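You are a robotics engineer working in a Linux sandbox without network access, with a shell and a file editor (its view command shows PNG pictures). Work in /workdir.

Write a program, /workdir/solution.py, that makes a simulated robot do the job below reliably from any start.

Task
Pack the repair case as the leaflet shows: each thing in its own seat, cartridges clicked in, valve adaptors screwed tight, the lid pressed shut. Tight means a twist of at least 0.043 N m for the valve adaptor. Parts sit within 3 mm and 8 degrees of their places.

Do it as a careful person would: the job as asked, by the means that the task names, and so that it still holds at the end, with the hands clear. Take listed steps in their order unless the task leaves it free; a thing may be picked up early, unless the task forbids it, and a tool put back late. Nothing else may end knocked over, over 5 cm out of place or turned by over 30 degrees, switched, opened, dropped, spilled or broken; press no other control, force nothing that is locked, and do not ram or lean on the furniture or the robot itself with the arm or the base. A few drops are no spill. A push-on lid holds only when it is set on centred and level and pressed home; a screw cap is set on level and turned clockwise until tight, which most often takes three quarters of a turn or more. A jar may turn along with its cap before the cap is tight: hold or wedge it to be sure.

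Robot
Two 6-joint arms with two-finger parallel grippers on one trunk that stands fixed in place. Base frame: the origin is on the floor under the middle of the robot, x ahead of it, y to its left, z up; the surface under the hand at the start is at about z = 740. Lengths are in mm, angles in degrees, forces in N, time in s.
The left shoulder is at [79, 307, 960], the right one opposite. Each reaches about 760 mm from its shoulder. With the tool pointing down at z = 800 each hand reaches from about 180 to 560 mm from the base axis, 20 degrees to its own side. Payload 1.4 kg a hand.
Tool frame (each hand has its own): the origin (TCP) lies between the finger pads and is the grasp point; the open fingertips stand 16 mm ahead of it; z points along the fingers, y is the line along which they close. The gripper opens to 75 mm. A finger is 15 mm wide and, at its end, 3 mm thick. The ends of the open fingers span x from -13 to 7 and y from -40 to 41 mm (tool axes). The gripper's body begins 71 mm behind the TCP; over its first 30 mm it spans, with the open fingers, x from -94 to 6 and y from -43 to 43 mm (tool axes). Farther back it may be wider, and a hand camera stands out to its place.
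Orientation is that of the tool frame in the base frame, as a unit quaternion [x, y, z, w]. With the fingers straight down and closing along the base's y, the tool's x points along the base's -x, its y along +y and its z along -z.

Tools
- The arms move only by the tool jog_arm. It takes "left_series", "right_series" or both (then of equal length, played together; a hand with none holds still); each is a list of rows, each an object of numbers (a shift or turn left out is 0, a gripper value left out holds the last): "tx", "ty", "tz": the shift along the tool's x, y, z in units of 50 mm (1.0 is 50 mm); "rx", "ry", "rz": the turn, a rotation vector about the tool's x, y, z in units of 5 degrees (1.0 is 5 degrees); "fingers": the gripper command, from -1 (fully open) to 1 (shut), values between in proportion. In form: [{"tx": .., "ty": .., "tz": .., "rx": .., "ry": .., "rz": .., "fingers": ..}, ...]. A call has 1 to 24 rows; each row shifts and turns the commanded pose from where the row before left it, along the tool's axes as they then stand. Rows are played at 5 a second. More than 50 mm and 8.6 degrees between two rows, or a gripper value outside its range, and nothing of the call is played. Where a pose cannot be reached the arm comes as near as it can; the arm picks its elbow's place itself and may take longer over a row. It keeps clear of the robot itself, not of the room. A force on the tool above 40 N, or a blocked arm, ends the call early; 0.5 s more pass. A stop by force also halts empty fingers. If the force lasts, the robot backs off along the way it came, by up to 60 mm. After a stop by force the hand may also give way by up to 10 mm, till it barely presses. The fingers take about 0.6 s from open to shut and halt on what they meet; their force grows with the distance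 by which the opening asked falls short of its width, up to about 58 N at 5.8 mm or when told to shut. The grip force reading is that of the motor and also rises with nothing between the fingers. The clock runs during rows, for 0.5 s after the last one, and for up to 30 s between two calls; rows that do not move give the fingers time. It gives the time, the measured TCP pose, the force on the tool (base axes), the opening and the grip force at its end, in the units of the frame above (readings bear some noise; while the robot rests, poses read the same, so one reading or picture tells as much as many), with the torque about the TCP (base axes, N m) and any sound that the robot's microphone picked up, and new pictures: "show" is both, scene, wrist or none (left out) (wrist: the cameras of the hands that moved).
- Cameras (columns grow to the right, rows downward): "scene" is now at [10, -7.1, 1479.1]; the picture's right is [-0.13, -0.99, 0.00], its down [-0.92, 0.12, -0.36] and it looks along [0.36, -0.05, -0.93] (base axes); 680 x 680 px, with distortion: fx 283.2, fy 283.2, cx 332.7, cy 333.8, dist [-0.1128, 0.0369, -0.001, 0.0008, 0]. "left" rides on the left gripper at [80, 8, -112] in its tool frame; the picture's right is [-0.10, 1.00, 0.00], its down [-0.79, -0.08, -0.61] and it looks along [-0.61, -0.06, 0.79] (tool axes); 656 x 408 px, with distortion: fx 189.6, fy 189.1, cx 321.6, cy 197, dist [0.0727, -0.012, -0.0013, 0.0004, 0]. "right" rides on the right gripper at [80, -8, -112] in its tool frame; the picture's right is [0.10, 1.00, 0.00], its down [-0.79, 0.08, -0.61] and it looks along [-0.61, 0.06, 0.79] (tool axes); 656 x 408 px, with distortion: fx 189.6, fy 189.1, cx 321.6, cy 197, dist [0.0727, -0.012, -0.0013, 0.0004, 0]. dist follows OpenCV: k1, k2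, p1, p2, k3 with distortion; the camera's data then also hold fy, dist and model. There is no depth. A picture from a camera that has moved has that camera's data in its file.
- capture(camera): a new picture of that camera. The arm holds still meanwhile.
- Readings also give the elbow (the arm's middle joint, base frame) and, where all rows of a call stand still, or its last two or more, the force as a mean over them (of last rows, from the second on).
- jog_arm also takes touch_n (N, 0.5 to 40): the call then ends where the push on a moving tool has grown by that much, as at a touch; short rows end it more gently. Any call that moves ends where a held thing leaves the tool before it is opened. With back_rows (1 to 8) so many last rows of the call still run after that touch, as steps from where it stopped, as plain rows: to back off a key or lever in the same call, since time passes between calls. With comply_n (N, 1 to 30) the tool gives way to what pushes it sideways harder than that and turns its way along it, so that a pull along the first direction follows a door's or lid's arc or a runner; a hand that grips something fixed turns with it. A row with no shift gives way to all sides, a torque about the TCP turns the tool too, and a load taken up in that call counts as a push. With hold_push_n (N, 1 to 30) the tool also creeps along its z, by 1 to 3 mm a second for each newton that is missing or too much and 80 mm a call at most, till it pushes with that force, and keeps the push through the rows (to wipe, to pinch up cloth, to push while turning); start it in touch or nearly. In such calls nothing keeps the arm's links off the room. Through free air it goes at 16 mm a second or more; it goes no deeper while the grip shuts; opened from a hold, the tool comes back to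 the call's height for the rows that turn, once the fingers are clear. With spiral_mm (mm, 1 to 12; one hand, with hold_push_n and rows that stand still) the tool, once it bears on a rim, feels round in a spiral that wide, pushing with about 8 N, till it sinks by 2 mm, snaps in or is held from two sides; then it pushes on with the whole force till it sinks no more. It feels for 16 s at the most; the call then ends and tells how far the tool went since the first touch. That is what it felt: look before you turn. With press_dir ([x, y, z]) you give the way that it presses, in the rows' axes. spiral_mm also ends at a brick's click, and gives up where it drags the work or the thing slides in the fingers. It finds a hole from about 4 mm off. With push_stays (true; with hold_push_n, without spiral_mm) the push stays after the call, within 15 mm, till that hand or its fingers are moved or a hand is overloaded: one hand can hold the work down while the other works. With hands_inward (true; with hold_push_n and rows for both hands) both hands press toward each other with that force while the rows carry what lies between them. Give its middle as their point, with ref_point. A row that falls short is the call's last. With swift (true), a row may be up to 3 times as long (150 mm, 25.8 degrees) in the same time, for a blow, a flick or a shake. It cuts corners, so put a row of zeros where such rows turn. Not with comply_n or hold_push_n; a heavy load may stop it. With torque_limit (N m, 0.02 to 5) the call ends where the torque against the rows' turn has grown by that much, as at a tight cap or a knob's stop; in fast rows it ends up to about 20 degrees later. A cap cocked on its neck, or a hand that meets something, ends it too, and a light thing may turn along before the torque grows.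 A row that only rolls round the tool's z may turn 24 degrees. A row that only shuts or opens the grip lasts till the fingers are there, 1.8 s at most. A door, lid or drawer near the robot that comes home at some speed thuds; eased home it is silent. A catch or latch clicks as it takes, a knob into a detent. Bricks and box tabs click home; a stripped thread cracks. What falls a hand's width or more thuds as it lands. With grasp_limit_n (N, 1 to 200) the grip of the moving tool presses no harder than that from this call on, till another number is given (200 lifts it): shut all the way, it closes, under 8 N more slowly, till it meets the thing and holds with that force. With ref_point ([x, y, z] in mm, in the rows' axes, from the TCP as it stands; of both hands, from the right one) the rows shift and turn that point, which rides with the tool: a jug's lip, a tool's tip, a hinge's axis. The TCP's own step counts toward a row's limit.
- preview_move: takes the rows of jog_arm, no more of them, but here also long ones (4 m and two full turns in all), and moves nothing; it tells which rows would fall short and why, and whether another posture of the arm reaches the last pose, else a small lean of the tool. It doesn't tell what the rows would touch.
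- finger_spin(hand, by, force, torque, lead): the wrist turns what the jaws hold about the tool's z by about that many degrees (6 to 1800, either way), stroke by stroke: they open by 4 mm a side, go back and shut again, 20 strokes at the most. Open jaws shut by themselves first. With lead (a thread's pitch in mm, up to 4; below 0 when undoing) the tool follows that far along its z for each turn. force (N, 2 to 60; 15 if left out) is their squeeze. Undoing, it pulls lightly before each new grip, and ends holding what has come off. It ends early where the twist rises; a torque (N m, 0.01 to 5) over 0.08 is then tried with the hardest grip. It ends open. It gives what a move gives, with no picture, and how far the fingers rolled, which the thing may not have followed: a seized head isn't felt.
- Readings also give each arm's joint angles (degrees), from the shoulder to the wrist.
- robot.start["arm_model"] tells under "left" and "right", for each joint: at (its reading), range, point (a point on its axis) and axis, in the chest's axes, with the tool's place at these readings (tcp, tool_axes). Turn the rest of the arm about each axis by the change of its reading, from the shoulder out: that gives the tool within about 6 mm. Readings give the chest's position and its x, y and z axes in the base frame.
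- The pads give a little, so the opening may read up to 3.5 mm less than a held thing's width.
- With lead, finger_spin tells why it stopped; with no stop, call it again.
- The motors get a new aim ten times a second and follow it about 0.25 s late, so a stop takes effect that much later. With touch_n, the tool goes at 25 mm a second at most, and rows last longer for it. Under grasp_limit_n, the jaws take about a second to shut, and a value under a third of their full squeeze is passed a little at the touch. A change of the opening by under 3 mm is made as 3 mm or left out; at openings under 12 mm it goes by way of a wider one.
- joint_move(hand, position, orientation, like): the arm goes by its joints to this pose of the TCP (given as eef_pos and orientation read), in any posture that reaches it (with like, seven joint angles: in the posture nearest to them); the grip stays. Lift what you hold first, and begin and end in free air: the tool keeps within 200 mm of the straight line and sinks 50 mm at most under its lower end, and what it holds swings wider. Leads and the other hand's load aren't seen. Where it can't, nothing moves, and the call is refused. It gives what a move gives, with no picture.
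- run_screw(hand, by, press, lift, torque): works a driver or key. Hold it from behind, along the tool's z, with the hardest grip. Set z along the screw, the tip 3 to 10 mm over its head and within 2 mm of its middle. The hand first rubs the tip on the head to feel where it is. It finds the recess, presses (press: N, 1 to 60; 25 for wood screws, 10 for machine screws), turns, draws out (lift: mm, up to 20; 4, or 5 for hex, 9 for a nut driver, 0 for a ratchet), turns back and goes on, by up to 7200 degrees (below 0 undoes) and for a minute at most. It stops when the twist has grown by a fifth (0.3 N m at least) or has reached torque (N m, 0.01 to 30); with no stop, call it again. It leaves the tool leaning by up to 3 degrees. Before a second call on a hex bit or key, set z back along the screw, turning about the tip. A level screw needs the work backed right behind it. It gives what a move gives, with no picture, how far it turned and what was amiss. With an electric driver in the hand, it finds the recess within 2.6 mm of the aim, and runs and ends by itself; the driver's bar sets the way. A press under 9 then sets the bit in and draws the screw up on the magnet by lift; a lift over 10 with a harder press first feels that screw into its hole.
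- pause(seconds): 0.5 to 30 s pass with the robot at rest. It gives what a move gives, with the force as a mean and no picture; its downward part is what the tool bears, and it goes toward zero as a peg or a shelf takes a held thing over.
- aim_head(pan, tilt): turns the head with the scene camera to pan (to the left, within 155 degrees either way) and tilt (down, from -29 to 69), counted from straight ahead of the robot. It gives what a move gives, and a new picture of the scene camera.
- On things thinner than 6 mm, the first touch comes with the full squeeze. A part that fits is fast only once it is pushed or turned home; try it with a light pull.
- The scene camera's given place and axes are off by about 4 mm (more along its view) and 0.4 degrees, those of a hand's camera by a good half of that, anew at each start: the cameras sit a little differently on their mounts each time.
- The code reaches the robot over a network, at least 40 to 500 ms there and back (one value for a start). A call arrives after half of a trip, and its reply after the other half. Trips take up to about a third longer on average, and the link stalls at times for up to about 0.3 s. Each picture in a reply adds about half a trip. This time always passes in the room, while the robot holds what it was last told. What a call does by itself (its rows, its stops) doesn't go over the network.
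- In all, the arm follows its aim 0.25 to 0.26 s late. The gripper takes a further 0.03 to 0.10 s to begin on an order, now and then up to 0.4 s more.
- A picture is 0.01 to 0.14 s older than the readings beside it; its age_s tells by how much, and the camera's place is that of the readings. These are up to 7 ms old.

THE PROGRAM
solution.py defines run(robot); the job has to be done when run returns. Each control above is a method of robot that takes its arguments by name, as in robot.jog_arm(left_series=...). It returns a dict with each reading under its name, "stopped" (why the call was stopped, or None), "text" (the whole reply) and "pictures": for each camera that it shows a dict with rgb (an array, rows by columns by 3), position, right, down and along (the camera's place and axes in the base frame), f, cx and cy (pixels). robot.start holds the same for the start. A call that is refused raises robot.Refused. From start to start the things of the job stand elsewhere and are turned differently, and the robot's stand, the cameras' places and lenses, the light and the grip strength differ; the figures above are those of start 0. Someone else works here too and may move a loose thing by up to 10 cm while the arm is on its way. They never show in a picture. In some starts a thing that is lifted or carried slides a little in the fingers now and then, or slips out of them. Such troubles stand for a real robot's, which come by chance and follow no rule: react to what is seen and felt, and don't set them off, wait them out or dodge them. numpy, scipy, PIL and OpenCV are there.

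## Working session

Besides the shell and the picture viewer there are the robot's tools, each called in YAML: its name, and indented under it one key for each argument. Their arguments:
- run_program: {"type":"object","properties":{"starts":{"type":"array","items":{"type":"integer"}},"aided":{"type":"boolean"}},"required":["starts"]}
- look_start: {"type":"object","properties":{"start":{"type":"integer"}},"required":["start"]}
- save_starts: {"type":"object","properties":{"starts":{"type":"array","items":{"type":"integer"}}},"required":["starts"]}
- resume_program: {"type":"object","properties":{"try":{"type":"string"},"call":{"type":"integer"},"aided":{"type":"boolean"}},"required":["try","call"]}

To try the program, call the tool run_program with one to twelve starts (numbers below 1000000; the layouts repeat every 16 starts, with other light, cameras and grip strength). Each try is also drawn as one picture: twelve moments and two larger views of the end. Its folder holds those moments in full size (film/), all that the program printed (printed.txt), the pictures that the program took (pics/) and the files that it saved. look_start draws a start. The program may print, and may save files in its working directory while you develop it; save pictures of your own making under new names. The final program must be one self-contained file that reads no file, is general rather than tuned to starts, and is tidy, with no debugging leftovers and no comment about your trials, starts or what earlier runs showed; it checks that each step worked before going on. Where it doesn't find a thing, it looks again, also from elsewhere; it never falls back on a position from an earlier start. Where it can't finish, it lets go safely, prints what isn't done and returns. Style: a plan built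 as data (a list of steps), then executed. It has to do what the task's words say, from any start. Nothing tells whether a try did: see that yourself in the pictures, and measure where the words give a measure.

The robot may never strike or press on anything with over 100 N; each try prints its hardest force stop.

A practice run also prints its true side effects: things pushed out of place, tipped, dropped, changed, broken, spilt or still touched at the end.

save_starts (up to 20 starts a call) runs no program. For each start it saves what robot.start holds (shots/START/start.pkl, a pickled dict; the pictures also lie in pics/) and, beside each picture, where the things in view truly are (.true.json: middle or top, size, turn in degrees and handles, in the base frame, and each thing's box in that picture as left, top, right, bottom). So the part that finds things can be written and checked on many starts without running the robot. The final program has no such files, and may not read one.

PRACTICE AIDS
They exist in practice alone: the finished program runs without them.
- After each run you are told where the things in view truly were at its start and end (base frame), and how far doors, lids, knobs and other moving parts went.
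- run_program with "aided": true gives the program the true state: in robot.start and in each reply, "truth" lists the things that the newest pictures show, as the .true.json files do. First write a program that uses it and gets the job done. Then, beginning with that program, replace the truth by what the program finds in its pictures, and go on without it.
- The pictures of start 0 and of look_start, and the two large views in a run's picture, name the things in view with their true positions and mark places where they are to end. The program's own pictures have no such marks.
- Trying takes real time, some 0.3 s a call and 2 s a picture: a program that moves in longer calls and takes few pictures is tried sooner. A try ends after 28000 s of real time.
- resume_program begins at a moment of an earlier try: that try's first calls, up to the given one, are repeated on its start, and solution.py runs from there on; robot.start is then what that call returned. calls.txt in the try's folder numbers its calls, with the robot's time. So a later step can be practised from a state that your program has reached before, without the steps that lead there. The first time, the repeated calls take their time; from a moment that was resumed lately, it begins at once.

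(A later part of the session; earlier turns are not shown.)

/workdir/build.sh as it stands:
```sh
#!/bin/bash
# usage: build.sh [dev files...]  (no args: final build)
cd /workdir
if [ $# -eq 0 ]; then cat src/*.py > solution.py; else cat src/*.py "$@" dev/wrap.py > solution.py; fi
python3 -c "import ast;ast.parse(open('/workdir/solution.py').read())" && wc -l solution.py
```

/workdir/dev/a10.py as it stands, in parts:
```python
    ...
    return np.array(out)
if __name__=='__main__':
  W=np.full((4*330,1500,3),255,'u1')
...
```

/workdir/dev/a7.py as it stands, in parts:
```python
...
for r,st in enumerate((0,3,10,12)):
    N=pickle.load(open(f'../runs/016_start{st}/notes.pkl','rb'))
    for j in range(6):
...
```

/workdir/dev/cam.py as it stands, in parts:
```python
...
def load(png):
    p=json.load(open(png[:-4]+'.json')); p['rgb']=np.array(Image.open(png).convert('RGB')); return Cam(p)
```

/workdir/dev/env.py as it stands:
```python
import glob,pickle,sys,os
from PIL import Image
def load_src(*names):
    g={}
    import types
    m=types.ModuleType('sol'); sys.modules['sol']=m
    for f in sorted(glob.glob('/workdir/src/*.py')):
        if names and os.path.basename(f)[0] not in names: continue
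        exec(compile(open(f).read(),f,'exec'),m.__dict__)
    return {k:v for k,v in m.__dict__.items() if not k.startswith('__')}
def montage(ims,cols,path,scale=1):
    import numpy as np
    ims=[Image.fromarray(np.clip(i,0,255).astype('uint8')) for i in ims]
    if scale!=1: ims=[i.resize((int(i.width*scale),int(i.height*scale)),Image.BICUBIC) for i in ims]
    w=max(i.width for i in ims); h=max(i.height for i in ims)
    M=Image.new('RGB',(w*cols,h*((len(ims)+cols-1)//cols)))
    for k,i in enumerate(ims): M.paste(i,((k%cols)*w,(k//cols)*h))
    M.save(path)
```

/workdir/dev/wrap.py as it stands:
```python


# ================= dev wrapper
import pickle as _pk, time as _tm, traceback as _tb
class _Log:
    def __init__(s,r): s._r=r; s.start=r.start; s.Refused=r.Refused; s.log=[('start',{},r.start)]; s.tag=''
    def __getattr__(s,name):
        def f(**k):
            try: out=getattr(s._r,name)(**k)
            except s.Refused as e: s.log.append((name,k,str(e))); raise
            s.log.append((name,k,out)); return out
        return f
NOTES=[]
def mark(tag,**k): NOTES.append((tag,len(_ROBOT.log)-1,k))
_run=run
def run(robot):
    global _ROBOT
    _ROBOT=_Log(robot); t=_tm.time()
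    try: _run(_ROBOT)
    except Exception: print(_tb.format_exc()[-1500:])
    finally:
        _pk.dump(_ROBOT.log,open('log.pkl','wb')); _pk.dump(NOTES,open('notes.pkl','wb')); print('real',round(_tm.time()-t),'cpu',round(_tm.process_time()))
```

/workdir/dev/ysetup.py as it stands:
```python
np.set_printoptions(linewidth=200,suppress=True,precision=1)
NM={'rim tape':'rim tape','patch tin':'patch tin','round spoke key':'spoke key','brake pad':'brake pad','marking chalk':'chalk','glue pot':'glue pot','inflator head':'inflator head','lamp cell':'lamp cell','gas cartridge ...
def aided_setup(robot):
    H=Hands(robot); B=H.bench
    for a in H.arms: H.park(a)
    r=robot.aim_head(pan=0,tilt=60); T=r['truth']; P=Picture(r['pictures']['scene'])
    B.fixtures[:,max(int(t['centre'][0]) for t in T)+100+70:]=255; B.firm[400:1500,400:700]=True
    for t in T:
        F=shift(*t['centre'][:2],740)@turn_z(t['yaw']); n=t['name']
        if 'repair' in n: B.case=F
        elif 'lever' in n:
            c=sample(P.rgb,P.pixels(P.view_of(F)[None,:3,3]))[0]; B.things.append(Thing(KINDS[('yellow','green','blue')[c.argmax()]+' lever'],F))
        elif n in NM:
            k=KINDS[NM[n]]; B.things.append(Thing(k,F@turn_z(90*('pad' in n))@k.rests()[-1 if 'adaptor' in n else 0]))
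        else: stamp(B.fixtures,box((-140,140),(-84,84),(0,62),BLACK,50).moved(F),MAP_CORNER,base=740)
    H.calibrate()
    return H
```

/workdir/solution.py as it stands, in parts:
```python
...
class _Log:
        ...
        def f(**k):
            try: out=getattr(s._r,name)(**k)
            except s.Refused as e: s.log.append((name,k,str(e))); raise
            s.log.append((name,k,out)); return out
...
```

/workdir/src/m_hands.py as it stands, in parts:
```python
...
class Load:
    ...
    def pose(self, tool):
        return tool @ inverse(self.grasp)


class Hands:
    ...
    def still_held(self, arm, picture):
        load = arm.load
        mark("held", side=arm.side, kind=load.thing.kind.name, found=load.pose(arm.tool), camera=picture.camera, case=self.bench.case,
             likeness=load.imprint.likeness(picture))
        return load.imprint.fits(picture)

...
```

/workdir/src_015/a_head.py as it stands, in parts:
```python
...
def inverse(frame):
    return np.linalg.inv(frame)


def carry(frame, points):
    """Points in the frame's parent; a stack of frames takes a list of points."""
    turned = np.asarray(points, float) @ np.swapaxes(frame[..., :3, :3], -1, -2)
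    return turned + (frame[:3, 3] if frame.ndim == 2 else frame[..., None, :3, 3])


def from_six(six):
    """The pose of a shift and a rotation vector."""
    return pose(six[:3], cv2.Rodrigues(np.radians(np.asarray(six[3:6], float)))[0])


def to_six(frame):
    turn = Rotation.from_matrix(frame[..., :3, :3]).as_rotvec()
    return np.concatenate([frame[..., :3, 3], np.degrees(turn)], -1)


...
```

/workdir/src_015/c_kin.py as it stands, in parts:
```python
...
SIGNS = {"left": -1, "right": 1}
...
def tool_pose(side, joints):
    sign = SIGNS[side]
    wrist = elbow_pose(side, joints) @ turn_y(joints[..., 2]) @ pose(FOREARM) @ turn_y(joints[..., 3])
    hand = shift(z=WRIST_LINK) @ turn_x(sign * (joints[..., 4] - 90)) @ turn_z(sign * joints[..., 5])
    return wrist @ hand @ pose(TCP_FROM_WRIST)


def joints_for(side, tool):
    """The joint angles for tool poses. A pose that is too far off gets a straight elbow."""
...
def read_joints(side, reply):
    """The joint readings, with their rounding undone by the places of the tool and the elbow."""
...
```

```bash
cd /workdir; cat > dev/lint.py <<'EOF'
import symtable,builtins,sys,ast
src=open('/workdir/solution.py').read(); top=symtable.symtable(src,'s','exec')
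defined={s.get_name() for s in top.get_symbols() if s.is_assigned() or s.is_imported() or s.is_namespace()}|set(dir(builtins))|{'_ROBOT'}
used=set()
def walk(t):
    for s in t.get_symbols():
        if s.is_referenced() and (s.is_global() or t is top):
            used.add(s.get_name())
            if s.get_name() not in defined: print('undefined',s.get_name(),'in',t.get_name())
    for c in t.get_children(): walk(c)
walk(top)
tree=ast.parse(src); attrs={n.attr for n in ast.walk(tree) if isinstance(n,ast.Attribute)}
meths={f.name for c in tree.body if isinstance(c,ast.ClassDef) for f in c.body if isinstance(f,ast.FunctionDef)}
stored={n.attr for n in ast.walk(tree) if isinstance(n,ast.Attribute) and isinstance(n.ctx,ast.Store)}|{f.target.id for c in tree.body if isinstance(c,ast.ClassDef) for f in c.body if isinstance(f,ast.AnnAssign)}
for n in ast.walk(tree):
    if isinstance(n,ast.Attribute) and isinstance(n.value,ast.Name) and n.value.id in('self','arm','bench','load','kind','thing','picture','move') and n.attr not in meths|stored: print('attr?',n.value.id,n.attr,n.lineno)
if len(sys.argv)>1: print('unused',sorted(defined-used-set(dir(builtins))),sorted(m for m in meths-attrs if not m.startswith('__')))
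EOF
echo 'python3 dev/lint.py' >> build.sh; ./build.sh dev/ysetup.py dev/y6.py
```

```text
1561 solution.py
```

run_program:
  starts: [0,3,10,12]
  aided: true

```text
start 0: the program ran to its end; ended at 1253 s after 730 calls; force stops 0; side effects: none; picture: runs/017_start0/film.png
truly, at the start (base frame, mm): repair case middle [453.0, -204.0, 751.0], turned -90.0 degrees; tyre lever middle [526.0, 114.0, 746.0], turned 87.0 degrees; tyre lever middle [338.0, 217.0, 746.0], turned 47.0 degrees; tyre lever middle [638.0, 188.0, 746.0], turned -160.0 degrees; rim tape middle [595.0, 21.0, 748.0], turned -33.0 degrees; patch tin middle [436.0, 14.0, 749.0], turned -72.0 degrees; round spoke key middle [589.0, 93.0, 746.0], turned 84.0 degrees; brake pad middle [421.0, 160.0, 747.0], turned -96.0 degrees; brake pad middle [354.0, 31.0, 747.0], turned 178.0 degrees; glue pot middle [307.0, -202.0, 755.0], turned -69.0 degrees; marking chalk middle [517.0, 265.0, 755.0], turned -29.0 degrees; inflator head middle [311.0, -53.0, 755.0], turned 30.0 degrees; lamp cell middle [610.0, -92.0, 755.0], turned -157.0 degrees; lamp cell middle [301.0, -1.0, 755.0], turned -160.0 degrees; gas cartridge middle [371.0, -470.0, 751.0], turned 134.0 degrees; gas cartridge middle [411.0, -623.0, 751.0], turned -11.0 degrees
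truly, at the end (base frame, mm): repair case middle [452.0, -204.0, 751.0], turned -90.0 degrees; tyre lever middle [528.0, 115.0, 746.0], turned 88.0 degrees; tyre lever middle [329.0, 225.0, 746.0], turned 45.0 degrees; tyre lever middle [638.0, 188.0, 746.0], turned -160.0 degrees; rim tape middle [583.0, 28.0, 748.0], turned -32.0 degrees; patch tin middle [402.0, -151.0, 755.0], turned 90.0 degrees; round spoke key middle [398.0, -201.0, 752.0], turned 59.0 degrees; brake pad middle [421.0, 160.0, 747.0], turned -96.0 degrees; brake pad middle [402.0, -239.0, 753.0], turned 90.0 degrees; glue pot middle [392.0, -296.0, 761.0], turned 136.0 degrees; marking chalk middle [513.0, 265.0, 755.0], turned -30.0 degrees; inflator head middle [431.0, -295.0, 761.0], turned -166.0 degrees; lamp cell middle [610.0, -92.0, 755.0], turned -157.0 degrees; lamp cell middle [516.0, -321.0, 761.0], turned -14.0 degrees; gas cartridge middle [509.0, -246.0, 759.0], turned -90.0 degrees; gas cartridge middle [411.0, -623.0, 751.0], turned -11.0 degrees
blue lever the fingers missed the blue lever
yellow lever the yellow lever does not go into its seat
rim tape the rim tape does not go into its seat
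chalk the chalk does not show in the fingers
real 1481 cpu 45

start 3: the program ran to its end; ended at 897 s after 480 calls; force stops 0; side effects: none; picture: runs/017_start3/film.png
truly, at the start (base frame, mm): repair case middle [434.0, -34.0, 751.0], turned 82.0 degrees; tyre lever middle [241.0, 217.0, 746.0], turned -5.0 degrees; tyre lever middle [636.0, 213.0, 746.0], turned 126.0 degrees; tyre lever middle [581.0, 370.0, 746.0], turned -103.0 degrees; rim tape middle [363.0, 204.0, 748.0], turned -76.0 degrees; patch tin middle [207.0, 135.0, 749.0], turned 160.0 degrees; round spoke key middle [504.0, 259.0, 746.0], turned 92.0 degrees; brake pad middle [243.0, 65.0, 747.0], turned 120.0 degrees; brake pad middle [418.0, 284.0, 747.0], turned 162.0 degrees; glue pot middle [369.0, 277.0, 755.0], turned 38.0 degrees; marking chalk middle [235.0, -152.0, 755.0], turned -101.0 degrees; inflator head middle [509.0, 183.0, 755.0], turned -95.0 degrees; lamp cell middle [261.0, 291.0, 755.0], turned -142.0 degrees; lamp cell middle [443.0, 203.0, 755.0], turned -159.0 degrees; gas cartridge middle [240.0, -44.0, 751.0], turned 96.0 degrees; gas cartridge middle [297.0, -250.0, 751.0], turned -6.0 degrees
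truly, at the end (base frame, mm): repair case middle [434.0, -34.0, 751.0], turned 82.0 degrees; tyre lever middle [400.0, 398.0, 746.0], turned 119.0 degrees; tyre lever middle [623.0, 212.0, 746.0], turned 128.0 degrees; tyre lever middle [581.0, 370.0, 746.0], turned -103.0 degrees; rim tape middle [452.0, -157.0, 761.0], turned -111.0 degrees; patch tin middle [478.0, -93.0, 755.0], turned 127.0 degrees; round spoke key middle [487.0, -43.0, 752.0], turned -158.0 degrees; brake pad middle [242.0, 67.0, 747.0], turned 119.0 degrees; brake pad middle [418.0, 284.0, 747.0], turned 162.0 degrees; glue pot middle [507.0, 50.0, 761.0], turned -161.0 degrees; marking chalk middle [513.0, 80.0, 761.0], turned -38.0 degrees; inflator head middle [467.0, 53.0, 761.0], turned -99.0 degrees; lamp cell middle [386.0, 91.0, 761.0], turned -128.0 degrees; lamp cell middle [443.0, 203.0, 755.0], turned -159.0 degrees; gas cartridge middle [241.0, -45.0, 751.0], turned 95.0 degrees; gas cartridge middle [297.0, -250.0, 751.0], turned -6.0 degrees
blue lever the blue lever cannot get to its seat as it is held
yellow lever the yellow lever cannot get to its seat as it is held
cartridge the cartridge cannot get to its seat as it is held
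brake pad the brake pad cannot get to its seat as it is held
real 967 cpu 34

start 10: the program ran to its end; ended at 1003 s after 644 calls; force stops 0; side effects: none; picture: runs/017_start10/film.png
truly, at the start (base frame, mm): repair case middle [353.0, -64.0, 751.0], turned -90.0 degrees; tyre lever middle [428.0, 326.0, 746.0], turned -84.0 degrees; tyre lever middle [266.0, 280.0, 746.0], turned -51.0 degrees; tyre lever middle [529.0, 334.0, 746.0], turned -168.0 degrees; rim tape middle [204.0, 382.0, 748.0], turned -95.0 degrees; patch tin middle [365.0, 357.0, 749.0], turned -117.0 degrees; round spoke key middle [494.0, 72.0, 746.0], turned 40.0 degrees; brake pad middle [185.0, 284.0, 747.0], turned 173.0 degrees; brake pad middle [333.0, 176.0, 747.0], turned 174.0 degrees; glue pot middle [503.0, 230.0, 755.0], turned 12.0 degrees; marking chalk middle [345.0, 415.0, 755.0], turned -171.0 degrees; inflator head middle [321.0, 121.0, 755.0], turned -131.0 degrees; lamp cell middle [453.0, 132.0, 755.0], turned 108.0 degrees; lamp cell middle [656.0, 297.0, 755.0], turned -153.0 degrees; gas cartridge middle [253.0, -398.0, 751.0], turned -20.0 degrees; gas cartridge middle [212.0, -541.0, 751.0], turned 42.0 degrees
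truly, at the end (base frame, mm): repair case middle [353.0, -64.0, 751.0], turned -90.0 degrees; tyre lever middle [424.0, 326.0, 746.0], turned -84.0 degrees; tyre lever middle [262.0, 278.0, 746.0], turned -50.0 degrees; tyre lever middle [529.0, 334.0, 746.0], turned -168.0 degrees; rim tape middle [301.0, 43.0, 754.0], turned -34.0 degrees; patch tin middle [301.0, -12.0, 755.0], turned -30.0 degrees; round spoke key middle [299.0, -63.0, 752.0], turned -165.0 degrees; brake pad middle [185.0, 284.0, 747.0], turned 173.0 degrees; brake pad middle [333.0, 176.0, 747.0], turned 174.0 degrees; glue pot middle [501.0, 229.0, 755.0], turned 10.0 degrees; marking chalk middle [345.0, 417.0, 755.0], turned -173.0 degrees; inflator head middle [332.0, -157.0, 761.0], turned 15.0 degrees; lamp cell middle [417.0, -182.0, 761.0], turned 134.0 degrees; lamp cell middle [656.0, 297.0, 755.0], turned -153.0 degrees; gas cartridge middle [253.0, -398.0, 751.0], turned -20.0 degrees; gas cartridge middle [227.0, -613.0, 751.0], turned 77.0 degrees
blue lever the blue lever cannot get to its seat as it is held
yellow lever the fingers missed the yellow lever
cartridge the cartridge is not where it was
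brake pad no plan
chalk the chalk does not go into its seat
glue pot the glue pot does not go into its seat
real 1210 cpu 45

start 12: the program ran to its end; ended at 1116 s after 649 calls; force stops 0; side effects: none; picture: runs/017_start12/film.png
truly, at the start (base frame, mm): repair case middle [440.0, -100.0, 751.0], turned -90.0 degrees; tyre lever middle [406.0, 425.0, 746.0], turned -137.0 degrees; tyre lever middle [346.0, 282.0, 746.0], turned 5.0 degrees; tyre lever middle [497.0, 273.0, 746.0], turned -93.0 degrees; rim tape middle [599.0, 407.0, 748.0], turned -153.0 degrees; patch tin middle [614.0, -119.0, 749.0], turned -101.0 degrees; round spoke key middle [568.0, 121.0, 746.0], turned 176.0 degrees; brake pad middle [475.0, 88.0, 747.0], turned 109.0 degrees; brake pad middle [310.0, 107.0, 747.0], turned -140.0 degrees; glue pot middle [493.0, 172.0, 755.0], turned 20.0 degrees; marking chalk middle [618.0, -49.0, 755.0], turned 157.0 degrees; inflator head middle [383.0, 94.0, 755.0], turned -173.0 degrees; lamp cell middle [550.0, 314.0, 755.0], turned 107.0 degrees; lamp cell middle [560.0, 234.0, 755.0], turned 86.0 degrees; gas cartridge middle [319.0, -352.0, 751.0], turned -59.0 degrees; gas cartridge middle [355.0, -531.0, 751.0], turned -50.0 degrees
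truly, at the end (base frame, mm): repair case middle [440.0, -100.0, 751.0], turned -90.0 degrees; tyre lever middle [406.0, 423.0, 746.0], turned -137.0 degrees; tyre lever middle [340.0, 282.0, 746.0], turned 4.0 degrees; tyre lever middle [497.0, 273.0, 746.0], turned -93.0 degrees; rim tape middle [603.0, 407.0, 748.0], turned -152.0 degrees; patch tin middle [389.0, -47.0, 755.0], turned -77.0 degrees; round spoke key middle [568.0, 121.0, 746.0], turned 176.0 degrees; brake pad middle [475.0, 88.0, 747.0], turned 109.0 degrees; brake pad middle [390.0, -135.0, 753.0], turned 90.0 degrees; glue pot middle [487.0, 173.0, 755.0], turned 20.0 degrees; marking chalk middle [618.0, -49.0, 755.0], turned 157.0 degrees; inflator head middle [382.0, 92.0, 755.0], turned -173.0 degrees; lamp cell middle [504.0, -218.0, 761.0], turned -166.0 degrees; lamp cell middle [560.0, 234.0, 755.0], turned 86.0 degrees; gas cartridge middle [317.0, -353.0, 751.0], turned -59.0 degrees; gas cartridge middle [355.0, -531.0, 751.0], turned -50.0 degrees
blue lever the blue lever cannot get to its seat as it is held
yellow lever the yellow lever cannot get to its seat as it is held
cartridge the cartridge cannot get to its seat as it is held
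spoke key the fingers missed the spoke key
rim tape the rim tape is not where it was
inflator head the inflator head cannot get to its seat as it is held
chalk the chalk is not where it was
glue pot the glue pot does not go into its seat
real 1270 cpu 43
```

```bash
cd /workdir/dev; cat > show.py <<'EOF'
from env import *
import numpy as np
np.set_printoptions(linewidth=220,suppress=True,precision=1)
globals().update(load_src('a'))
def f(b): return ' '.join(f'{x:.1f}'.replace('0.','.') if abs(x)<1 else f'{x:.1f}' if abs(x)<20 else f'{x:.0f}' for x in np.ravel(b))
def lines(d):
    for t,i,k in pickle.load(open(d+'/notes.pkl','rb')):
        if t in('load','thing'): e=k['found']@inverse(k['guess']); c=k['guess'][:3,3]; s=f"{t}{i} {k['score']:.2f} [{f(np.r_[carry(e,c)-c,to_six(e)[3:]])}]"
        elif t=='done': s=f'done{i}'
        elif t=='held': L=k['likeness']; s=f"held{i} {L[7]:.2f}"+(f"/{L.max():.2f}@{L.argmax()-7}" if L.argmax()!=7 else '')
        elif t=='case':
            if k['score']>.7 and '-v' not in sys.argv: continue
            s=f"case{i} {k['score']:.2f} [{f(k['change'])}]"
        else: s=f"{t}{i} "+' '.join((f'{a}={b}' if isinstance(b,(str,list)) else a*bool(b) if isinstance(b,(bool,np.bool_)) else f'{a}={f(b)}') for a,b in k.items() if not(isinstance(b,np.ndarray) and b.ndim>1) and a!='sways')
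        yield t,' '.join(s.split())
if __name__=='__main__':
    W=[w for w in sys.argv[2:] if w[0]!='-']; on=not W
    for t,s in lines(sys.argv[1]):
        if t=='begin': on=not W or any(w in s for w in W)
        if on: print(('\n' if t=='begin' else '')+s,end=' | ')
    print()
EOF
python3 show.py ../runs/017_start0
```

```text
play16 play=.4 .0 .0 .0 .7 .5 | play40 play=1.3 .0 .0 .1 .2 .3 | 
begin54 kind=blue lever | thing57 0.77 [8.1 1.4 1.9 -.0 .0 -.8] | touch60 rise=-.9 | thing61 0.68 [-.7 -3.3 1.7 .0 -.0 .4] | shut70 opening=6.6 off=-12.2 -1.2 16.3 -.8 -38 .5 | trouble71 why=the fingers missed the blue lever | 
begin71 kind=yellow lever | thing76 0.85 [-2.4 -1.2 -1.3 -.0 .0 -.2] | touch80 rise=3.4 | thing81 0.76 [-3.2 -2.7 1.6 .0 -.0 .0] | shut85 opening=14.7 off=-13.8 .8 11.2 .2 -39 -.3 | load88 0.78 [-.4 .5 .0 -.3 .3 -.5] | held91 0.64 | over91 gap=11.8 change=.0 1.5 .0 -4.3 -3.9 -.8 lean=.3 | held100 0.73 | over100 gap=16.0 change=.0 1.7 .0 -.3 1.6 -.2 lean=.3 | held103 0.71 | over103 gap=15.6 change=.0 1.7 .0 -.1 -1.0 .1 lean=.3 | held105 0.76 | over105 gap=15.9 change=.0 1.7 .0 -.0 .1 .0 lean=.2 | sunk107 gap=1.6 off=2.3 2.0 2.2 .7 -.6 -.1 | held107 0.71 | held109 0.71 | over109 gap=12.1 change=.0 .8 .0 9.2 3.8 -.7 lean=1.3 | held118 0.67 | over118 gap=9.2 change=.0 .8 .0 2.8 -.2 -.0 lean=1.4 | held121 0.65 | over121 gap=8.3 change=.0 .9 .0 -.3 .6 -.1 lean=1.4 | sunk131 gap=-.2 off=1.1 2.9 1.0 1.2 1.2 .2 | held131 0.62 | held133 0.63 | over133 gap=5.4 change=.0 .5 .0 3.1 -.6 -.1 lean=1.6 rough | held143 0.59 | over143 gap=-.8 change=.0 -.2 .0 2.6 2.3 -.2 lean=1.1 rough | held149 0.60 | over149 gap=4.4 change=.0 .5 .0 -.2 -.2 -.0 lean=.4 | sunk151 gap=.2 off=-.1 1.4 .6 .7 -.4 .1 | held151 0.46/0.49@1 | held153 0.45/0.49@1 | over153 gap=.4 change=.0 .1 .0 .5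 -1.1 .1 lean=.6 rough | held163 0.48 | over163 gap=4.9 change=.0 .6 .0 -.3 -1.2 .2 lean=.6 | held172 0.47 | over172 gap=5.8 change=.0 .7 .0 .3 .1 .1 lean=.6 | sunk174 gap=-.6 off=2.1 1.2 .3 .5 -.9 -.1 | held174 0.42/0.56@1 | load178 0.76 [-3.0 -3.1 1.0 -.6 .5 .0] | held181 0.58 | over181 gap=14.6 change=.0 1.9 .0 -4.9 -5.2 -.1 lean=1.2 | held189 0.72 | over189 gap=16.6 change=.0 1.8 .0 -.3 .1 .0 lean=1.2 | sunk196 gap=.7 off=2.5 1.4 2.3 .2 -1.7 -.0 | held196 0.63 | held198 0.66 | over198 gap=2.6 change=.0 .1 .0 5.8 3.4 -.7 lean=.4 | held201 0.63 | over201 gap=.8 change=.0 .1 .0 .6 -.0 -.0 lean=.4 rough | held208 0.37/0.54@1 | load211 0.72 [-2.3 -2.3 .7 -1.0 .8 -.1] | held214 0.60 | over214 gap=11.9 change=.0 1.4 .0 -2.9 -1.4 -.9 lean=.6 | held223 0.63 | over223 gap=12.5 change=.0 1.3 .0 .7 -.4 -.0 lean=.6 | sunk229 gap=1.6 off=.6 2.4 2.2 1.1 -.5 .0 | held229 0.64 | held231 0.64 | over231 gap=4.2 change=.0 .1 .0 6.7 1.9 -.4 lean=1.1 | held238 0.64 | over238 gap=1.4 change=.0 .2 .0 .1 .1 .1 lean=1.1 rough | held243 0.55 | over243 gap=2.5 change=.0 .3 .0 .7 .7 -.1 lean=.8 | held251 0.56 | over251 gap=.9 change=.0 .2 .0 .2 -.6 -.2 lean=.9 rough | held256 0.55 | over256 gap=1.8 change=.0 .3 .0 -.2 -.0 .1 lean=.9 | sunk258 gap=-.7 off=2.6 1.1 .3 .6 -1.1 -.0 | held258 0.50 | trouble259 why=the yellow lever does not go into its seat | 
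begin266 kind=cartridge | thing270 0.72 [-3.5 -2.0 -5.7 -.0 -.0 -.9] | touch274 rise=5.1 | thing275 0.82 [-.3 2.4 1.0 .0 .0 -.0] | shut283 opening=21 off=.1 -.0 12.6 -.7 .9 180 | load286 0.59 [.2 .9 .2 .4 .7 -.0] | held289 0.45 | over289 gap=14.4 change=.0 2.0 .0 -.1 2.1 .5 lean=.5 | held298 0.47 | over298 gap=15.2 change=.0 2.0 .0 .4 -.7 -.2 lean=.5 | held305 0.45 | over305 gap=15.2 change=.0 2.0 .0 .1 .1 -.2 lean=.6 | sunk307 gap=-14.3 off=-.3 .2 -14.4 -.7 -.5 -.2 | held307 0.48 | press309 F=10.0 z=-.7 text=[] | press311 F=18.0 z=-.9 text=[] | press313 F=26 z=-1.1 text=[] | press315 F=33 z=-1.5 text=[] | press317 F=38 z=-1.8 text=[] | done320 | 
begin320 kind=spoke key | thing326 0.71 [-1.1 3.6 -.3 .0 .0 -.0] | touch329 rise=2.4 | thing330 0.77 [-.9 -.4 -.4 .0 .0 .0] | shut339 opening=28 off=.1 .1 9.8 -28 -20 -102 | load342 0.80 [.4 .4 -.1 .4 1.1 -.0] | held344 0.66 | over344 gap=6.9 change=.0 1.1 .0 -10.2 .7 .0 lean=1.2 | held353 0.53 | over353 gap=11.1 change=.0 1.1 .0 .8 .3 .0 lean=1.2 | held362 0.51 | over362 gap=12.6 change=.0 1.2 .0 2.0 -.1 .0 lean=1.1 | held371 0.46 | over371 gap=12.2 change=.0 1.2 .0 .5 -.1 .0 lean=1.1 | sunk381 gap=2.2 off=-3.9 -7.0 3.0 -2.6 1.4 -.2 | held381 0.52 | held383 0.38 | over383 gap=5.6 change=.0 .0 .0 14.7 -.2 .0 lean=.2 rough | held393 0.47 | over393 gap=3.0 change=.0 .3 .0 .5 -.2 .0 lean=.7 | sunk397 gap=-6.9 off=-1.4 -3.2 -6.6 -1.1 .8 .0 | held397 0.54 | press399 F=4.0 z=-2.3 text=[] | done402 | 
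begin402 kind=patch tin | thing408 0.81 [4.7 -.3 -4.5 -.0 -.0 .0] | touch411 rise=2.0 | thing412 0.79 [-.8 1.3 -2.1 -.0 -.0 .0] | shut417 opening=38 off=.3 -1.1 14.1 -.1 .2 15.3 | load420 0.59 [.8 -.3 -.4 -1.3 -.8 .0] | held423 0.72 | over423 gap=11.2 change=.0 2.0 .0 -2.8 .1 .0 lean=.8 | held432 0.67 | over432 gap=11.2 change=.0 2.0 .0 .1 .4 .0 lean=.7 | sunk435 gap=-5.4 off=.4 -.2 -5.3 -.3 -.2 .0 | held435 0.49 | press437 F=4.0 z=-1.4 text=[] | done440 | 
begin440 kind=rim tape | thing446 0.86 [4.2 .7 -1.1 -.0 -.0 .0] | touch449 rise=-.7 | thing450 0.77 [1.7 -1.8 -2.0 .0 .0 .0] | shut454 opening=34 off=-.2 .2 9.8 -.1 -30 -.1 | load457 0.43 [9.1 -5.3 -5.5 1.6 .5 -.0] | held459 0.55 | over459 gap=12.1 change=.0 1.7 .0 -7.3 -1.4 .0 lean=1.6 | held463 0.59 | over463 gap=14.7 change=.0 1.8 .0 -.6 -.5 .0 lean=1.6 | sunk470 gap=-2.8 off=.2 -.2 -2.2 -1.3 -.7 -.4 | held470 0.67 | held472 0.60 | over472 gap=8.0 change=.0 .8 .0 4.1 -.2 .0 lean=1.6 | held480 0.61 | over480 gap=7.3 change=.0 .9 .0 .4 -.5 .0 lean=1.6 | sunk486 gap=-2.7 off=-.0 -.7 -2.1 -1.4 -.6 -.4 | held486 0.69 | held488 0.60 | over488 gap=8.4 change=.0 .8 .0 5.0 -.2 .0 lean=1.6 | held497 0.61 | over497 gap=7.0 change=.0 .9 .0 .1 .0 .0 lean=1.5 | sunk499 gap=-2.8 off=-.7 -.3 -2.3 -1.4 -.5 -.5 | held499 0.68 | held501 0.70 | over501 gap=7.1 change=.0 .9 .0 1.2 1.0 .0 lean=1.7 | held503 0.65 | over503 gap=7.2 change=.0 .9 .0 .3 -.4 .0 lean=1.7 | sunk506 gap=-2.8 off=1.0 -.8 -2.2 -1.4 -.9 -.3 | held506 0.67 | held508 0.58 | over508 gap=7.9 change=.0 .8 .0 5.2 -.7 .0 lean=1.8 | held513 0.60 | over513 gap=6.2 change=.0 .8 .0 .1 -.0 .0 lean=1.8 | sunk515 gap=-2.6 off=.6 -1.6 -2.0 -1.6 -.8 -.4 | held515 0.66 | held517 0.65 | over517 gap=10.5 change=.0 1.1 .0 4.9 1.3 .0 lean=1.4 | held521 0.61 | over521 gap=9.0 change=.0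 1.1 .0 .3 .1 .0 lean=1.4 | sunk523 gap=-2.9 off=2.0 -.8 -2.2 -1.5 -1.2 -.3 | held523 0.63 | held525 0.58 | over525 gap=7.2 change=.0 .6 .0 6.4 -1.5 .0 lean=1.6 | held534 0.64 | over534 gap=5.8 change=.0 .7 .0 1.8 -.0 .0 lean=1.5 | held543 0.63 | over543 gap=5.6 change=.0 .7 .0 .7 .1 .0 lean=1.5 | sunk553 gap=-2.7 off=-.6 -1.5 -2.1 -1.6 -.7 -.5 | held553 0.68 | held555 0.60 | over555 gap=10.0 change=.0 1.2 .0 2.2 2.2 .0 lean=1.9 | held559 0.60 | over559 gap=9.9 change=.0 1.2 .0 .0 .3 .0 lean=1.9 | sunk566 gap=-2.9 off=2.8 -.9 -2.2 -1.5 -1.5 -.2 | held566 0.61 | trouble567 why=the rim tape does not go into its seat | 
begin572 kind=brake pad | thing578 0.76 [3.4 5.6 -1.4 .0 .0 -1.0] | touch581 rise=-1.2 | thing582 0.73 [-1.8 .8 -.6 .0 .0 .7] | shut587 opening=9.9 off=-.2 -.3 13.8 -.4 .6 180 | load590 0.80 [-.6 .3 .1 .4 -.1 -.0] | held592 0.63 | over592 gap=15.2 change=.0 2.8 .0 -2.4 -1.3 -.0 lean=.6 | held595 0.65 | over595 gap=14.8 change=.0 2.8 .0 -.0 .2 -.0 lean=.6 | sunk597 gap=-5.2 off=.7 -.5 -4.9 -.5 -.6 -.0 | held597 0.62 | press599 F=4.0 z=-.7 text=[] | done602 | 
begin602 kind=lamp cell | thing606 0.97 [.9 6.0 -.1 -.0 -.0 .0] | touch609 rise=-.1 | thing610 0.74 [-.5 -.8 .3 .0 .0 .0] | shut615 opening=11.1 off=.6 .6 19.0 .5 .4 -75 | load618 0.78 [-.4 -.1 .0 1.6 .7 .0] | held621 0.79 | over621 gap=17.5 change=.0 2.2 .0 -1.8 4.0 .0 lean=1.0 | held626 0.74 | over626 gap=15.9 change=.0 2.2 .0 .4 .2 .0 lean=.8 | sunk636 gap=-9.5 off=-.6 -.2 -9.5 -.9 .1 .3 | held636 0.62 | press638 F=4.0 z=-.4 text=[] | done641 | 
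begin641 kind=inflator head | thing645 0.95 [1.6 4.8 .2 .0 -.0 .0] | touch648 rise=.3 | thing649 0.81 [-1.0 .3 -1.3 .0 .0 .0] | shut654 opening=19.5 off=-.8 -.0 18.0 .0 .2 90 | load657 0.73 [-.9 .5 -.1 2.9 1.7 -.0] | held660 0.74 | over660 gap=14.2 change=.0 2.4 .0 -1.2 .2 .0 lean=.6 | held666 0.74 | over666 gap=14.3 change=.0 2.4 .0 -.0 .4 .0 lean=.7 | sunk672 gap=-7.5 off=.2 -.2 -7.4 -.6 -.7 .5 | held672 0.53 | press674 F=4.0 z=-.3 text=[] | done677 | 
begin677 kind=chalk | thing682 0.89 [-.7 .7 -4.4 .0 .0 -.0] | touch686 rise=5.2 | thing687 0.83 [-.1 -.1 .8 .0 .0 -.0] | shut692 opening=10.8 off=-.0 .3 18.7 -.8 .1 120 | load695 0.18 [-.3 -1.3 -.1 1.2 .0 -.0] | trouble695 why=the chalk does not show in the fingers | 
begin697 kind=glue pot | thing702 0.90 [.6 3.0 -.5 .0 -.0 .0] | touch705 rise=1.3 | thing706 0.86 [-1.3 .6 -.7 .0 .0 -.0] | shut711 opening=18.6 off=-.4 -.9 16.7 .2 .6 150 | load714 0.83 [-.5 1.4 -.0 1.5 -.8 -.0] | held717 0.65 | over717 gap=14.9 change=.0 2.9 .0 -3.2 .8 .0 lean=.4 | held721 0.67 | over721 gap=14.8 change=.0 2.9 .0 -.3 .1 .0 lean=.3 | sunk723 gap=-7.6 off=-.1 .1 -7.5 .1 .1 .5 | held723 0.54 | press725 F=4.0 z=-.6 text=[] | done728 | 
```

```bash
cd /workdir/dev; cat a6.py | head -30; cat > jl.py <<'EOF'
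# joint log: per call, aims (relative to previous reading) and achieved change
from env import *
import numpy as np
globals().update(load_src())
np.set_printoptions(linewidth=220,suppress=True,precision=2)
def jlog(log,side):
    r0=log[0][2]; q=read_joints(side,r0); aim=tool_pose(side,q); out=[]
    for i,(name,k,r) in enumerate(log[1:],1):
        if not isinstance(r,dict) or side+'_eef_pos' not in r: continue
        q1=read_joints(side,r); A=[]
        if name=='joint_move' and k['hand']==side: aim=pose(k['position'],Rotation.from_quat(k['orientation']).as_matrix())
        for row in k.get(side+'_series',[]) if name=='jog_arm' else []:
            aim=aim@from_six(np.array([row.get(n,0) for n in('tx','ty','tz','rx','ry','rz')])*[50,50,50,5,5,5]); A.append(joints_for(side,aim))
        if A: out.append((i,q,np.array(A),q1,r))
        q=q1
    return out
def g(v): return ' '.join(f'{x:5.2f}' for x in v)
if __name__=='__main__':
    log=pickle.load(open(sys.argv[1]+'/log.pkl','rb')); a,b=int(sys.argv[2]),int(sys.argv[3])
    for side in SIGNS:
        for i,q,A,q1,r in jlog(log,side):
            if a<=i<=b:
                D=A-q; pk=D[np.abs(D).argmax(0),range(6)]
                print(i,side[0],len(A),'pk',g(pk),'|end',g(D[-1]),'|got',g(q1-q),'| z %.1f'%r[side+'_eef_pos'][2], ('q '+str(q.round(0)) if i==a else ''))
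EOF
python3 jl.py ../runs/017_start0 58 70; python3 jl.py ../runs/017_start0 106 152
```

```text
from ov import *
import plot
np.set_printoptions(precision=2)
def aims(log,s):
    aim=None; out={}
    for i,(c,k,r) in enumerate(log):
        if c=='joint_move' and k['hand']==s: aim=pose(k['position'],Rotation.from_quat(k['orientation']).as_matrix())
        if c=='jog_arm' and s+'_series' in k and aim is not None:
            A=[]
            for row in k[s+'_series']:
                aim=aim@from_six(np.array([row.get(x,0) for x in("tx","ty","tz","rx","ry","rz")])*[50,50,50,5,5,5]); A.append(joints_for(s,aim))
            out[i]=np.array(A)
    return out
if __name__=='__main__':
  log,notes=load_run(sys.argv[1])
  for s in SIGNS:
    A=aims(log,s); D={j:[] for j in range(6)}; G={j:[] for j in range(6)}
    for i,a in A.items():
        q0=read_joints(s,log[i-1][2]); q1=read_joints(s,log[i][2])
        if len(a)==5:
            for j in (3,4,5):
                if abs(a[-2,j]-a[-1,j])>.3: w=np.sign(a[-2,j]-a[-1,j]); D[j].append(((a[-2,j]-q0[j])*w,(q1[j]-q0[j])*w,w))
        elif 7<len(a)<24 and i+1 not in A or 7<len(a)<20:
            for j in range(6):
                if abs(a[-2,j]-a[-1,j])>.3: w=np.sign(a[-2,j]-a[-1,j]); G[j].append(((a[-2,j]-q0[j])*w,(q1[j]-q0[j])*w,w))
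    for nm,X in (('nudge',D),('glide',G)):
      for j in range(6):
        for w in (1,-1):
            d=np.array([x for x in X[j] if x[2]==w])
            if len(d)<4: continue
58 r 11 pk -0.84  7.80 -4.72 -4.50  1.07  1.54 |end -0.38  6.32 -3.89 -3.32  0.13  0.59 |got -0.31  7.39 -4.18 -3.47  0.27  0.71 | z 771.4 q [ 37.  72.  34.  45.  63. -44.]
59 r 7 pk -0.07  2.75  0.29  0.15 -0.14 -0.12 |end -0.07  1.27  0.29  0.15 -0.14 -0.12 |got  0.03  0.27 -0.23  0.08 -0.17  0.09 | z 769.9 
60 r 1 pk  0.00  0.00 -0.00  0.00  0.00 -0.00 |end  0.00  0.00 -0.00  0.00  0.00 -0.00 |got  0.06 -0.40  0.69 -0.30 -0.02  0.00 | z 770.5 
61 r 1 pk -0.06  0.40 -0.69  0.30  0.02 -0.00 |end -0.06  0.40 -0.69  0.30  0.02 -0.00 |got  0.00  0.03 -0.07  0.03 -0.00  0.00 | z 770.5 
62 r 2 pk -0.06 -2.63 -0.63  3.09  0.02 -2.95 |end -0.06 -0.35 -0.63  0.78  0.02 -0.67 |got  0.03 -0.99  1.48  0.36  0.02 -0.81 | z 771.5 
63 r 2 pk -0.09  0.64 -2.11 -2.69  0.00  0.14 |end -0.09  0.64 -2.11 -0.63  0.00  0.14 |got -0.04 -0.48 -0.49 -1.10 -0.01  0.00 | z 781.3 
64 r 2 pk -0.05  3.20 -1.62  3.38  0.02  0.13 |end -0.05  0.66 -1.62  0.83  0.02  0.13 |got -0.01 -0.16 -1.42  0.72 -0.01  0.00 | z 790.5 
65 r 3 pk -0.04  4.83  0.58  3.92  0.02  0.13 |end -0.04  1.49 -0.20  1.08  0.02  0.13 |got  0.01  1.01 -0.62  1.56 -0.00 -0.01 | z 781.0 
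66 r 2 pk -0.05  3.55  0.42 -0.48  0.03  0.13 |end -0.05  0.78  0.42 -0.48  0.03  0.13 |got  0.08  0.04  0.95 -0.26  0.02  0.00 | z 775.3 
67 r 2 pk -0.13  2.80 -0.52 -2.03  0.01  0.13 |end -0.13  0.28 -0.52 -0.44  0.01  0.13 |got -0.07  1.51 -2.10  0.40 -0.02  0.00 | z 771.4 
68 r 2 pk -0.06 -2.29  1.57  2.82  1.70  0.13 |end -0.06 -0.24  1.57  0.59  0.25  0.13 |got  0.09 -0.97  2.00 -0.52  0.11 -0.00 | z 770.4 
69 r 2 pk -0.16 -2.09 -0.43 -1.63  1.78  0.13 |end -0.16 -0.22 -0.43 -0.23  0.24  0.13 |got -0.02 -0.53  0.89 -0.49  0.11 -0.00 | z 771.4 
70 r 4 pk -0.14  0.32 -1.32  0.26  0.12  0.13 |end -0.14  0.32 -1.32  0.26  0.12  0.13 |got  0.00 -0.66  0.27 -0.70 -0.12  0.00 | z 777.9 
106 l 11 pk  0.09  3.84 -1.67 -0.70 -0.04 -0.14 |end  0.09  2.23 -1.67 -0.24 -0.04 -0.14 |got  0.02  1.61 -0.13 -0.49 -0.01  0.00 | z 768.2 q [ 38.  68.  47.  37.  60. -45.]
107 l 1 pk  0.07  0.62 -1.53  0.25 -0.02 -0.14 |end  0.07  0.62 -1.53  0.25 -0.02 -0.14 |got -0.06  0.03 -0.10  0.08 -0.00 -0.00 | z 768.3 
108 l 7 pk  0.13 -2.40 -1.43  0.17 -0.02 -0.14 |end  0.13 -0.97 -1.43  0.17 -0.02 -0.14 |got  0.07 -1.51  0.49 -0.42  0.00 -0.00 | z 781.1 
109 l 1 pk  0.06  0.53 -1.92  0.59 -0.03 -0.14 |end  0.06  0.53 -1.92  0.59 -0.03 -0.14 |got  0.01  0.00  0.00 -0.10 -0.00  0.00 | z 781.2 
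110 l 2 pk  0.05  0.53 -1.92  5.23  3.83 -2.90 |end  0.05  0.53 -1.92  2.18  1.35 -0.70 |got -0.04  0.22 -0.38  2.02  1.42 -0.90 | z 777.2 
111 l 2 pk  0.09  0.31 -1.54  2.75 -0.07  0.20 |end  0.09  0.31 -1.54  0.48 -0.07  0.20 |got -0.00  0.07 -0.13  0.28 -0.00 -0.00 | z 776.9 
112 l 2 pk  0.09  0.24 -1.41  2.44 -0.07  0.21 |end  0.09  0.24 -1.41  0.31 -0.07  0.21 |got -0.01  0.02 -0.07  0.52  0.00  0.00 | z 776.4 
113 l 2 pk  0.10  0.22 -1.34 -1.13 -1.78  1.75 |end  0.10  0.22 -1.34 -0.15 -0.19  0.26 |got -0.02 -0.11  0.22 -0.17 -0.11  0.31 | z 776.6 
114 l 2 pk  0.12  0.33 -1.56 -1.18 -1.73 -0.05 |end  0.12  0.33 -1.56 -0.18 -0.15 -0.05 |got  0.03  0.01 -0.03 -0.13 -0.00 -0.00 | z 776.8 
115 l 2 pk  0.09  0.32 -1.53 -0.04 -1.85 -0.04 |end  0.09  0.32 -1.53 -0.04 -0.14 -0.04 |got  0.04 -0.14  0.22 -0.26 -0.22  0.01 | z 777.5 
116 l 2 pk  0.05  0.45 -1.75  1.65  1.58 -0.05 |end  0.05  0.45 -1.75  0.07  0.25 -0.05 |got -0.03  0.05 -0.09 -0.01  0.32 -0.10 | z 777.2 
117 l 2 pk  0.08  0.40 -1.66  1.96 -0.06  0.05 |end  0.08  0.40 -1.66  0.16 -0.06  0.05 |got -0.01 -0.10  0.20 -0.20 -0.00  0.10 | z 777.3 
118 l 1 pk  0.09  0.50 -1.86  0.36 -0.06 -0.05 |end  0.09  0.50 -1.86  0.36 -0.06 -0.05 |got  0.01  0.05 -0.10 -0.38 -0.01  0.01 | z 778.0 
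119 l 2 pk  0.08  0.46 -1.76  3.48 -0.05 -0.05 |end  0.08  0.46 -1.76  0.67 -0.05 -0.05 |got -0.06  0.16 -0.32  0.94  0.01 -0.01 | z 776.9 
120 l 2 pk  0.14  0.30 -1.44 -0.27 -2.23 -0.04 |end  0.14  0.30 -1.44 -0.27 -0.31 -0.04 |got -0.01  0.05 -0.10  0.03 -0.31 -0.09 | z 777.2 
121 l 1 pk  0.15  0.25 -1.34 -0.30 -0.00  0.05 |end  0.15  0.25 -1.34 -0.30 -0.00  0.05 |got -0.01 -0.00 -0.01 -0.01  0.00  0.10 | z 777.3 
122 l 2 pk  0.16  0.25 -1.33 -0.29  1.61 -0.05 |end  0.16  0.25 -1.33 -0.29  0.28 -0.05 |got  0.09 -0.12  0.22 -0.16  0.19 -0.09 | z 777.4 
123 l 2 pk  0.07  0.37 -1.55 -0.13  1.64  0.05 |end  0.07  0.37 -1.55 -0.13  0.26  0.05 |got  0.03 -0.02  0.02 -0.12  0.20 -0.00 | z 777.4 
124 l 2 pk  0.04  0.39 -1.57  1.71  1.41  0.05 |end  0.04  0.39 -1.57  0.07  0.16  0.05 |got -0.01  0.01 -0.04 -0.00  0.20  0.00 | z 777.4 
125 l 2 pk  0.05  0.38 -1.53  1.86 -0.03  0.05 |end  0.05  0.38 -1.53  0.10 -0.03  0.05 |got -0.00  0.14 -0.30  0.17  0.01  0.09 | z 777.4 
126 l 2 pk  0.05  0.24 -1.22  2.03 -0.04 -0.04 |end  0.05  0.24 -1.22  0.19 -0.04 -0.04 |got -0.02 -0.18  0.33 -0.18 -0.01 -0.10 | z 777.5 
127 l 2 pk  0.07  0.41 -1.56  1.89 -0.04  0.05 |end  0.07  0.41 -1.56  0.08 -0.04  0.05 |got -0.02 -0.07  0.16 -0.11  0.00  0.10 | z 777.5 
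128 l 2 pk  0.09  0.48 -1.71  0.20 -1.86 -0.05 |end  0.09  0.48 -1.71  0.20 -0.17 -0.05 |got -0.01  0.03 -0.07 -0.38 -0.40  0.00 | z 778.4 
129 l 2 pk  0.10  0.45 -1.64  3.16  1.70 -0.05 |end  0.10  0.45 -1.64  0.49  0.27 -0.05 |got -0.00  0.12 -0.21  0.78  0.41 -0.01 | z 777.0 
130 l 11 pk  0.10  3.04 -1.43 -0.70 -0.14 -0.04 |end  0.10  1.42 -1.43 -0.24 -0.14 -0.04 |got -0.02  0.80  0.14 -0.77 -0.00  0.01 | z 769.3 
131 l 1 pk  0.12  0.62 -1.57  0.52 -0.14 -0.05 |end  0.12  0.62 -1.57  0.52 -0.14 -0.05 |got  0.01 -0.01 -0.01 -0.00 -0.00 -0.00 | z 769.4 
132 l 7 pk  0.12 -2.42 -1.56  0.53 -0.13 -0.05 |end  0.12 -0.99 -1.56  0.53 -0.13 -0.05 |got  0.06 -0.60  0.08 -0.03 -0.01 -0.00 | z 774.9 
133 l 1 pk  0.05 -0.40 -1.64  0.55 -0.13 -0.05 |end  0.05 -0.40 -1.64  0.55 -0.13 -0.05 |got -0.01 -0.01 -0.01 -0.00  0.00 -0.00 | z 775.0 
134 l 8 pk -0.91 -2.21  1.80 -1.28 -2.75  1.29 |end -0.45 -0.79  1.25 -0.83 -1.82  0.28 |got -0.40 -0.29  2.13 -0.97 -1.61  0.11 | z 768.6 
135 l 2 pk -0.05 -0.50 -0.88 -1.75  1.45  0.18 |end -0.05 -0.50 -0.88 -0.37  0.23  0.18 |got  0.03 -0.11  0.77 -1.52  0.09  0.10 | z 767.3 
136 l 2 pk -0.07 -0.39 -1.65  2.94  1.31  0.08 |end -0.07 -0.39 -1.65  0.47  0.14  0.08 |got -0.02  0.07 -0.05 -0.04  0.01 -0.11 | z 766.9 
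137 l 2 pk -0.06 -0.46 -1.60  3.31  1.39  0.18 |end -0.06 -0.46 -1.60  0.55  0.13  0.18 |got  0.00 -0.01  0.01  0.01 -0.00  0.00 | z 767.0 
138 l 2 pk -0.06 -0.45 -1.61  3.41  1.52  0.18 |end -0.06 -0.45 -1.61  0.53  0.13  0.18 |got -0.03  0.04 -0.07  0.01 -0.09 -0.00 | z 767.0 
139 l 2 pk -0.03 -0.49 -1.54  3.55  1.75  0.18 |end -0.03 -0.49 -1.54  0.57  0.16  0.18 |got -0.02  0.01 -0.09  0.11  0.01  0.00 | z 767.2 
140 l 2 pk -0.01 -0.50 -1.45  3.42  0.16  0.18 |end -0.01 -0.50 -1.45  0.53  0.16  0.18 |got  0.08  0.04 -0.12  0.10  0.10  0.00 | z 767.3 
141 l 2 pk -0.09 -0.54 -1.33  3.51  1.79  0.18 |end -0.09 -0.54 -1.33  0.56  0.13  0.18 |got  0.01 -0.05  0.11 -0.01  0.00 -0.00 | z 767.1 
142 l 2 pk -0.10 -0.50 -1.44  3.30  1.98  0.18 |end -0.10 -0.50 -1.44  0.48  0.16  0.18 |got  0.01 -0.08  0.13 -0.08 -0.00  0.10 | z 767.3 
143 l 1 pk -0.10 -0.42 -1.57  0.56  0.16  0.08 |end -0.10 -0.42 -1.57  0.56  0.16  0.08 |got  0.01 -0.01 -0.01 -0.00 -0.00 -0.00 | z 767.4 
144 l 8 pk -0.76 -1.82 -2.58  2.36 -1.28  1.03 |end -0.30 -0.39 -1.53  1.59 -0.36  0.00 |got -0.26 -0.59  0.12  0.62 -0.30  0.10 | z 772.0 
145 l 2 pk -0.05  0.20 -1.66 -1.24  2.75 -1.64 |end -0.05  0.20 -1.66 -0.24  0.38 -0.27 |got -0.02  0.08 -0.13 -0.23  0.81 -0.21 | z 771.5 
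146 l 2 pk -0.03  0.12 -1.52  2.26 -2.77 -0.07 |end -0.03  0.12 -1.52  0.10 -0.55 -0.07 |got -0.04 -0.09  0.13  0.13 -0.70  0.00 | z 772.1 
147 l 2 pk  0.01  0.21 -1.66 -1.08  0.15 -0.07 |end  0.01  0.21 -1.66 -0.18  0.15 -0.07 |got -0.02 -0.01 -0.04 -0.23  0.01 -0.01 | z 772.7 
148 l 2 pk  0.03  0.22 -1.62  2.19  0.14 -0.07 |end  0.03  0.22 -1.62  0.08  0.14 -0.07 |got  0.03  0.06 -0.11  0.11 -0.00  0.00 | z 772.6 
149 l 1 pk -0.00  0.16 -1.51 -0.03  0.14 -0.07 |end -0.00  0.16 -1.51 -0.03  0.14 -0.07 |got  0.01  0.03 -0.07  0.02 -0.00  0.00 | z 772.7 
150 l 11 pk -0.01  2.74 -1.44 -0.71  0.15 -0.07 |end -0.01  1.12 -1.44 -0.25  0.15 -0.07 |got  0.01  0.43  0.19 -0.43  0.00 -0.01 | z 767.9 
151 l 1 pk -0.02  0.69 -1.63  0.18  0.14 -0.07 |end -0.02  0.69 -1.63  0.18  0.14 -0.07 |got -0.02 -0.00  0.01 -0.08 -0.01  0.00 | z 768.0 
152 l 7 pk -0.00 -2.41 -1.64  0.26  0.15 -0.07 |end -0.00 -0.98 -1.64  0.26  0.15 -0.07 |got -0.03 -0.12 -0.00 -0.00 -0.01  0.00 | z 769.2 
```

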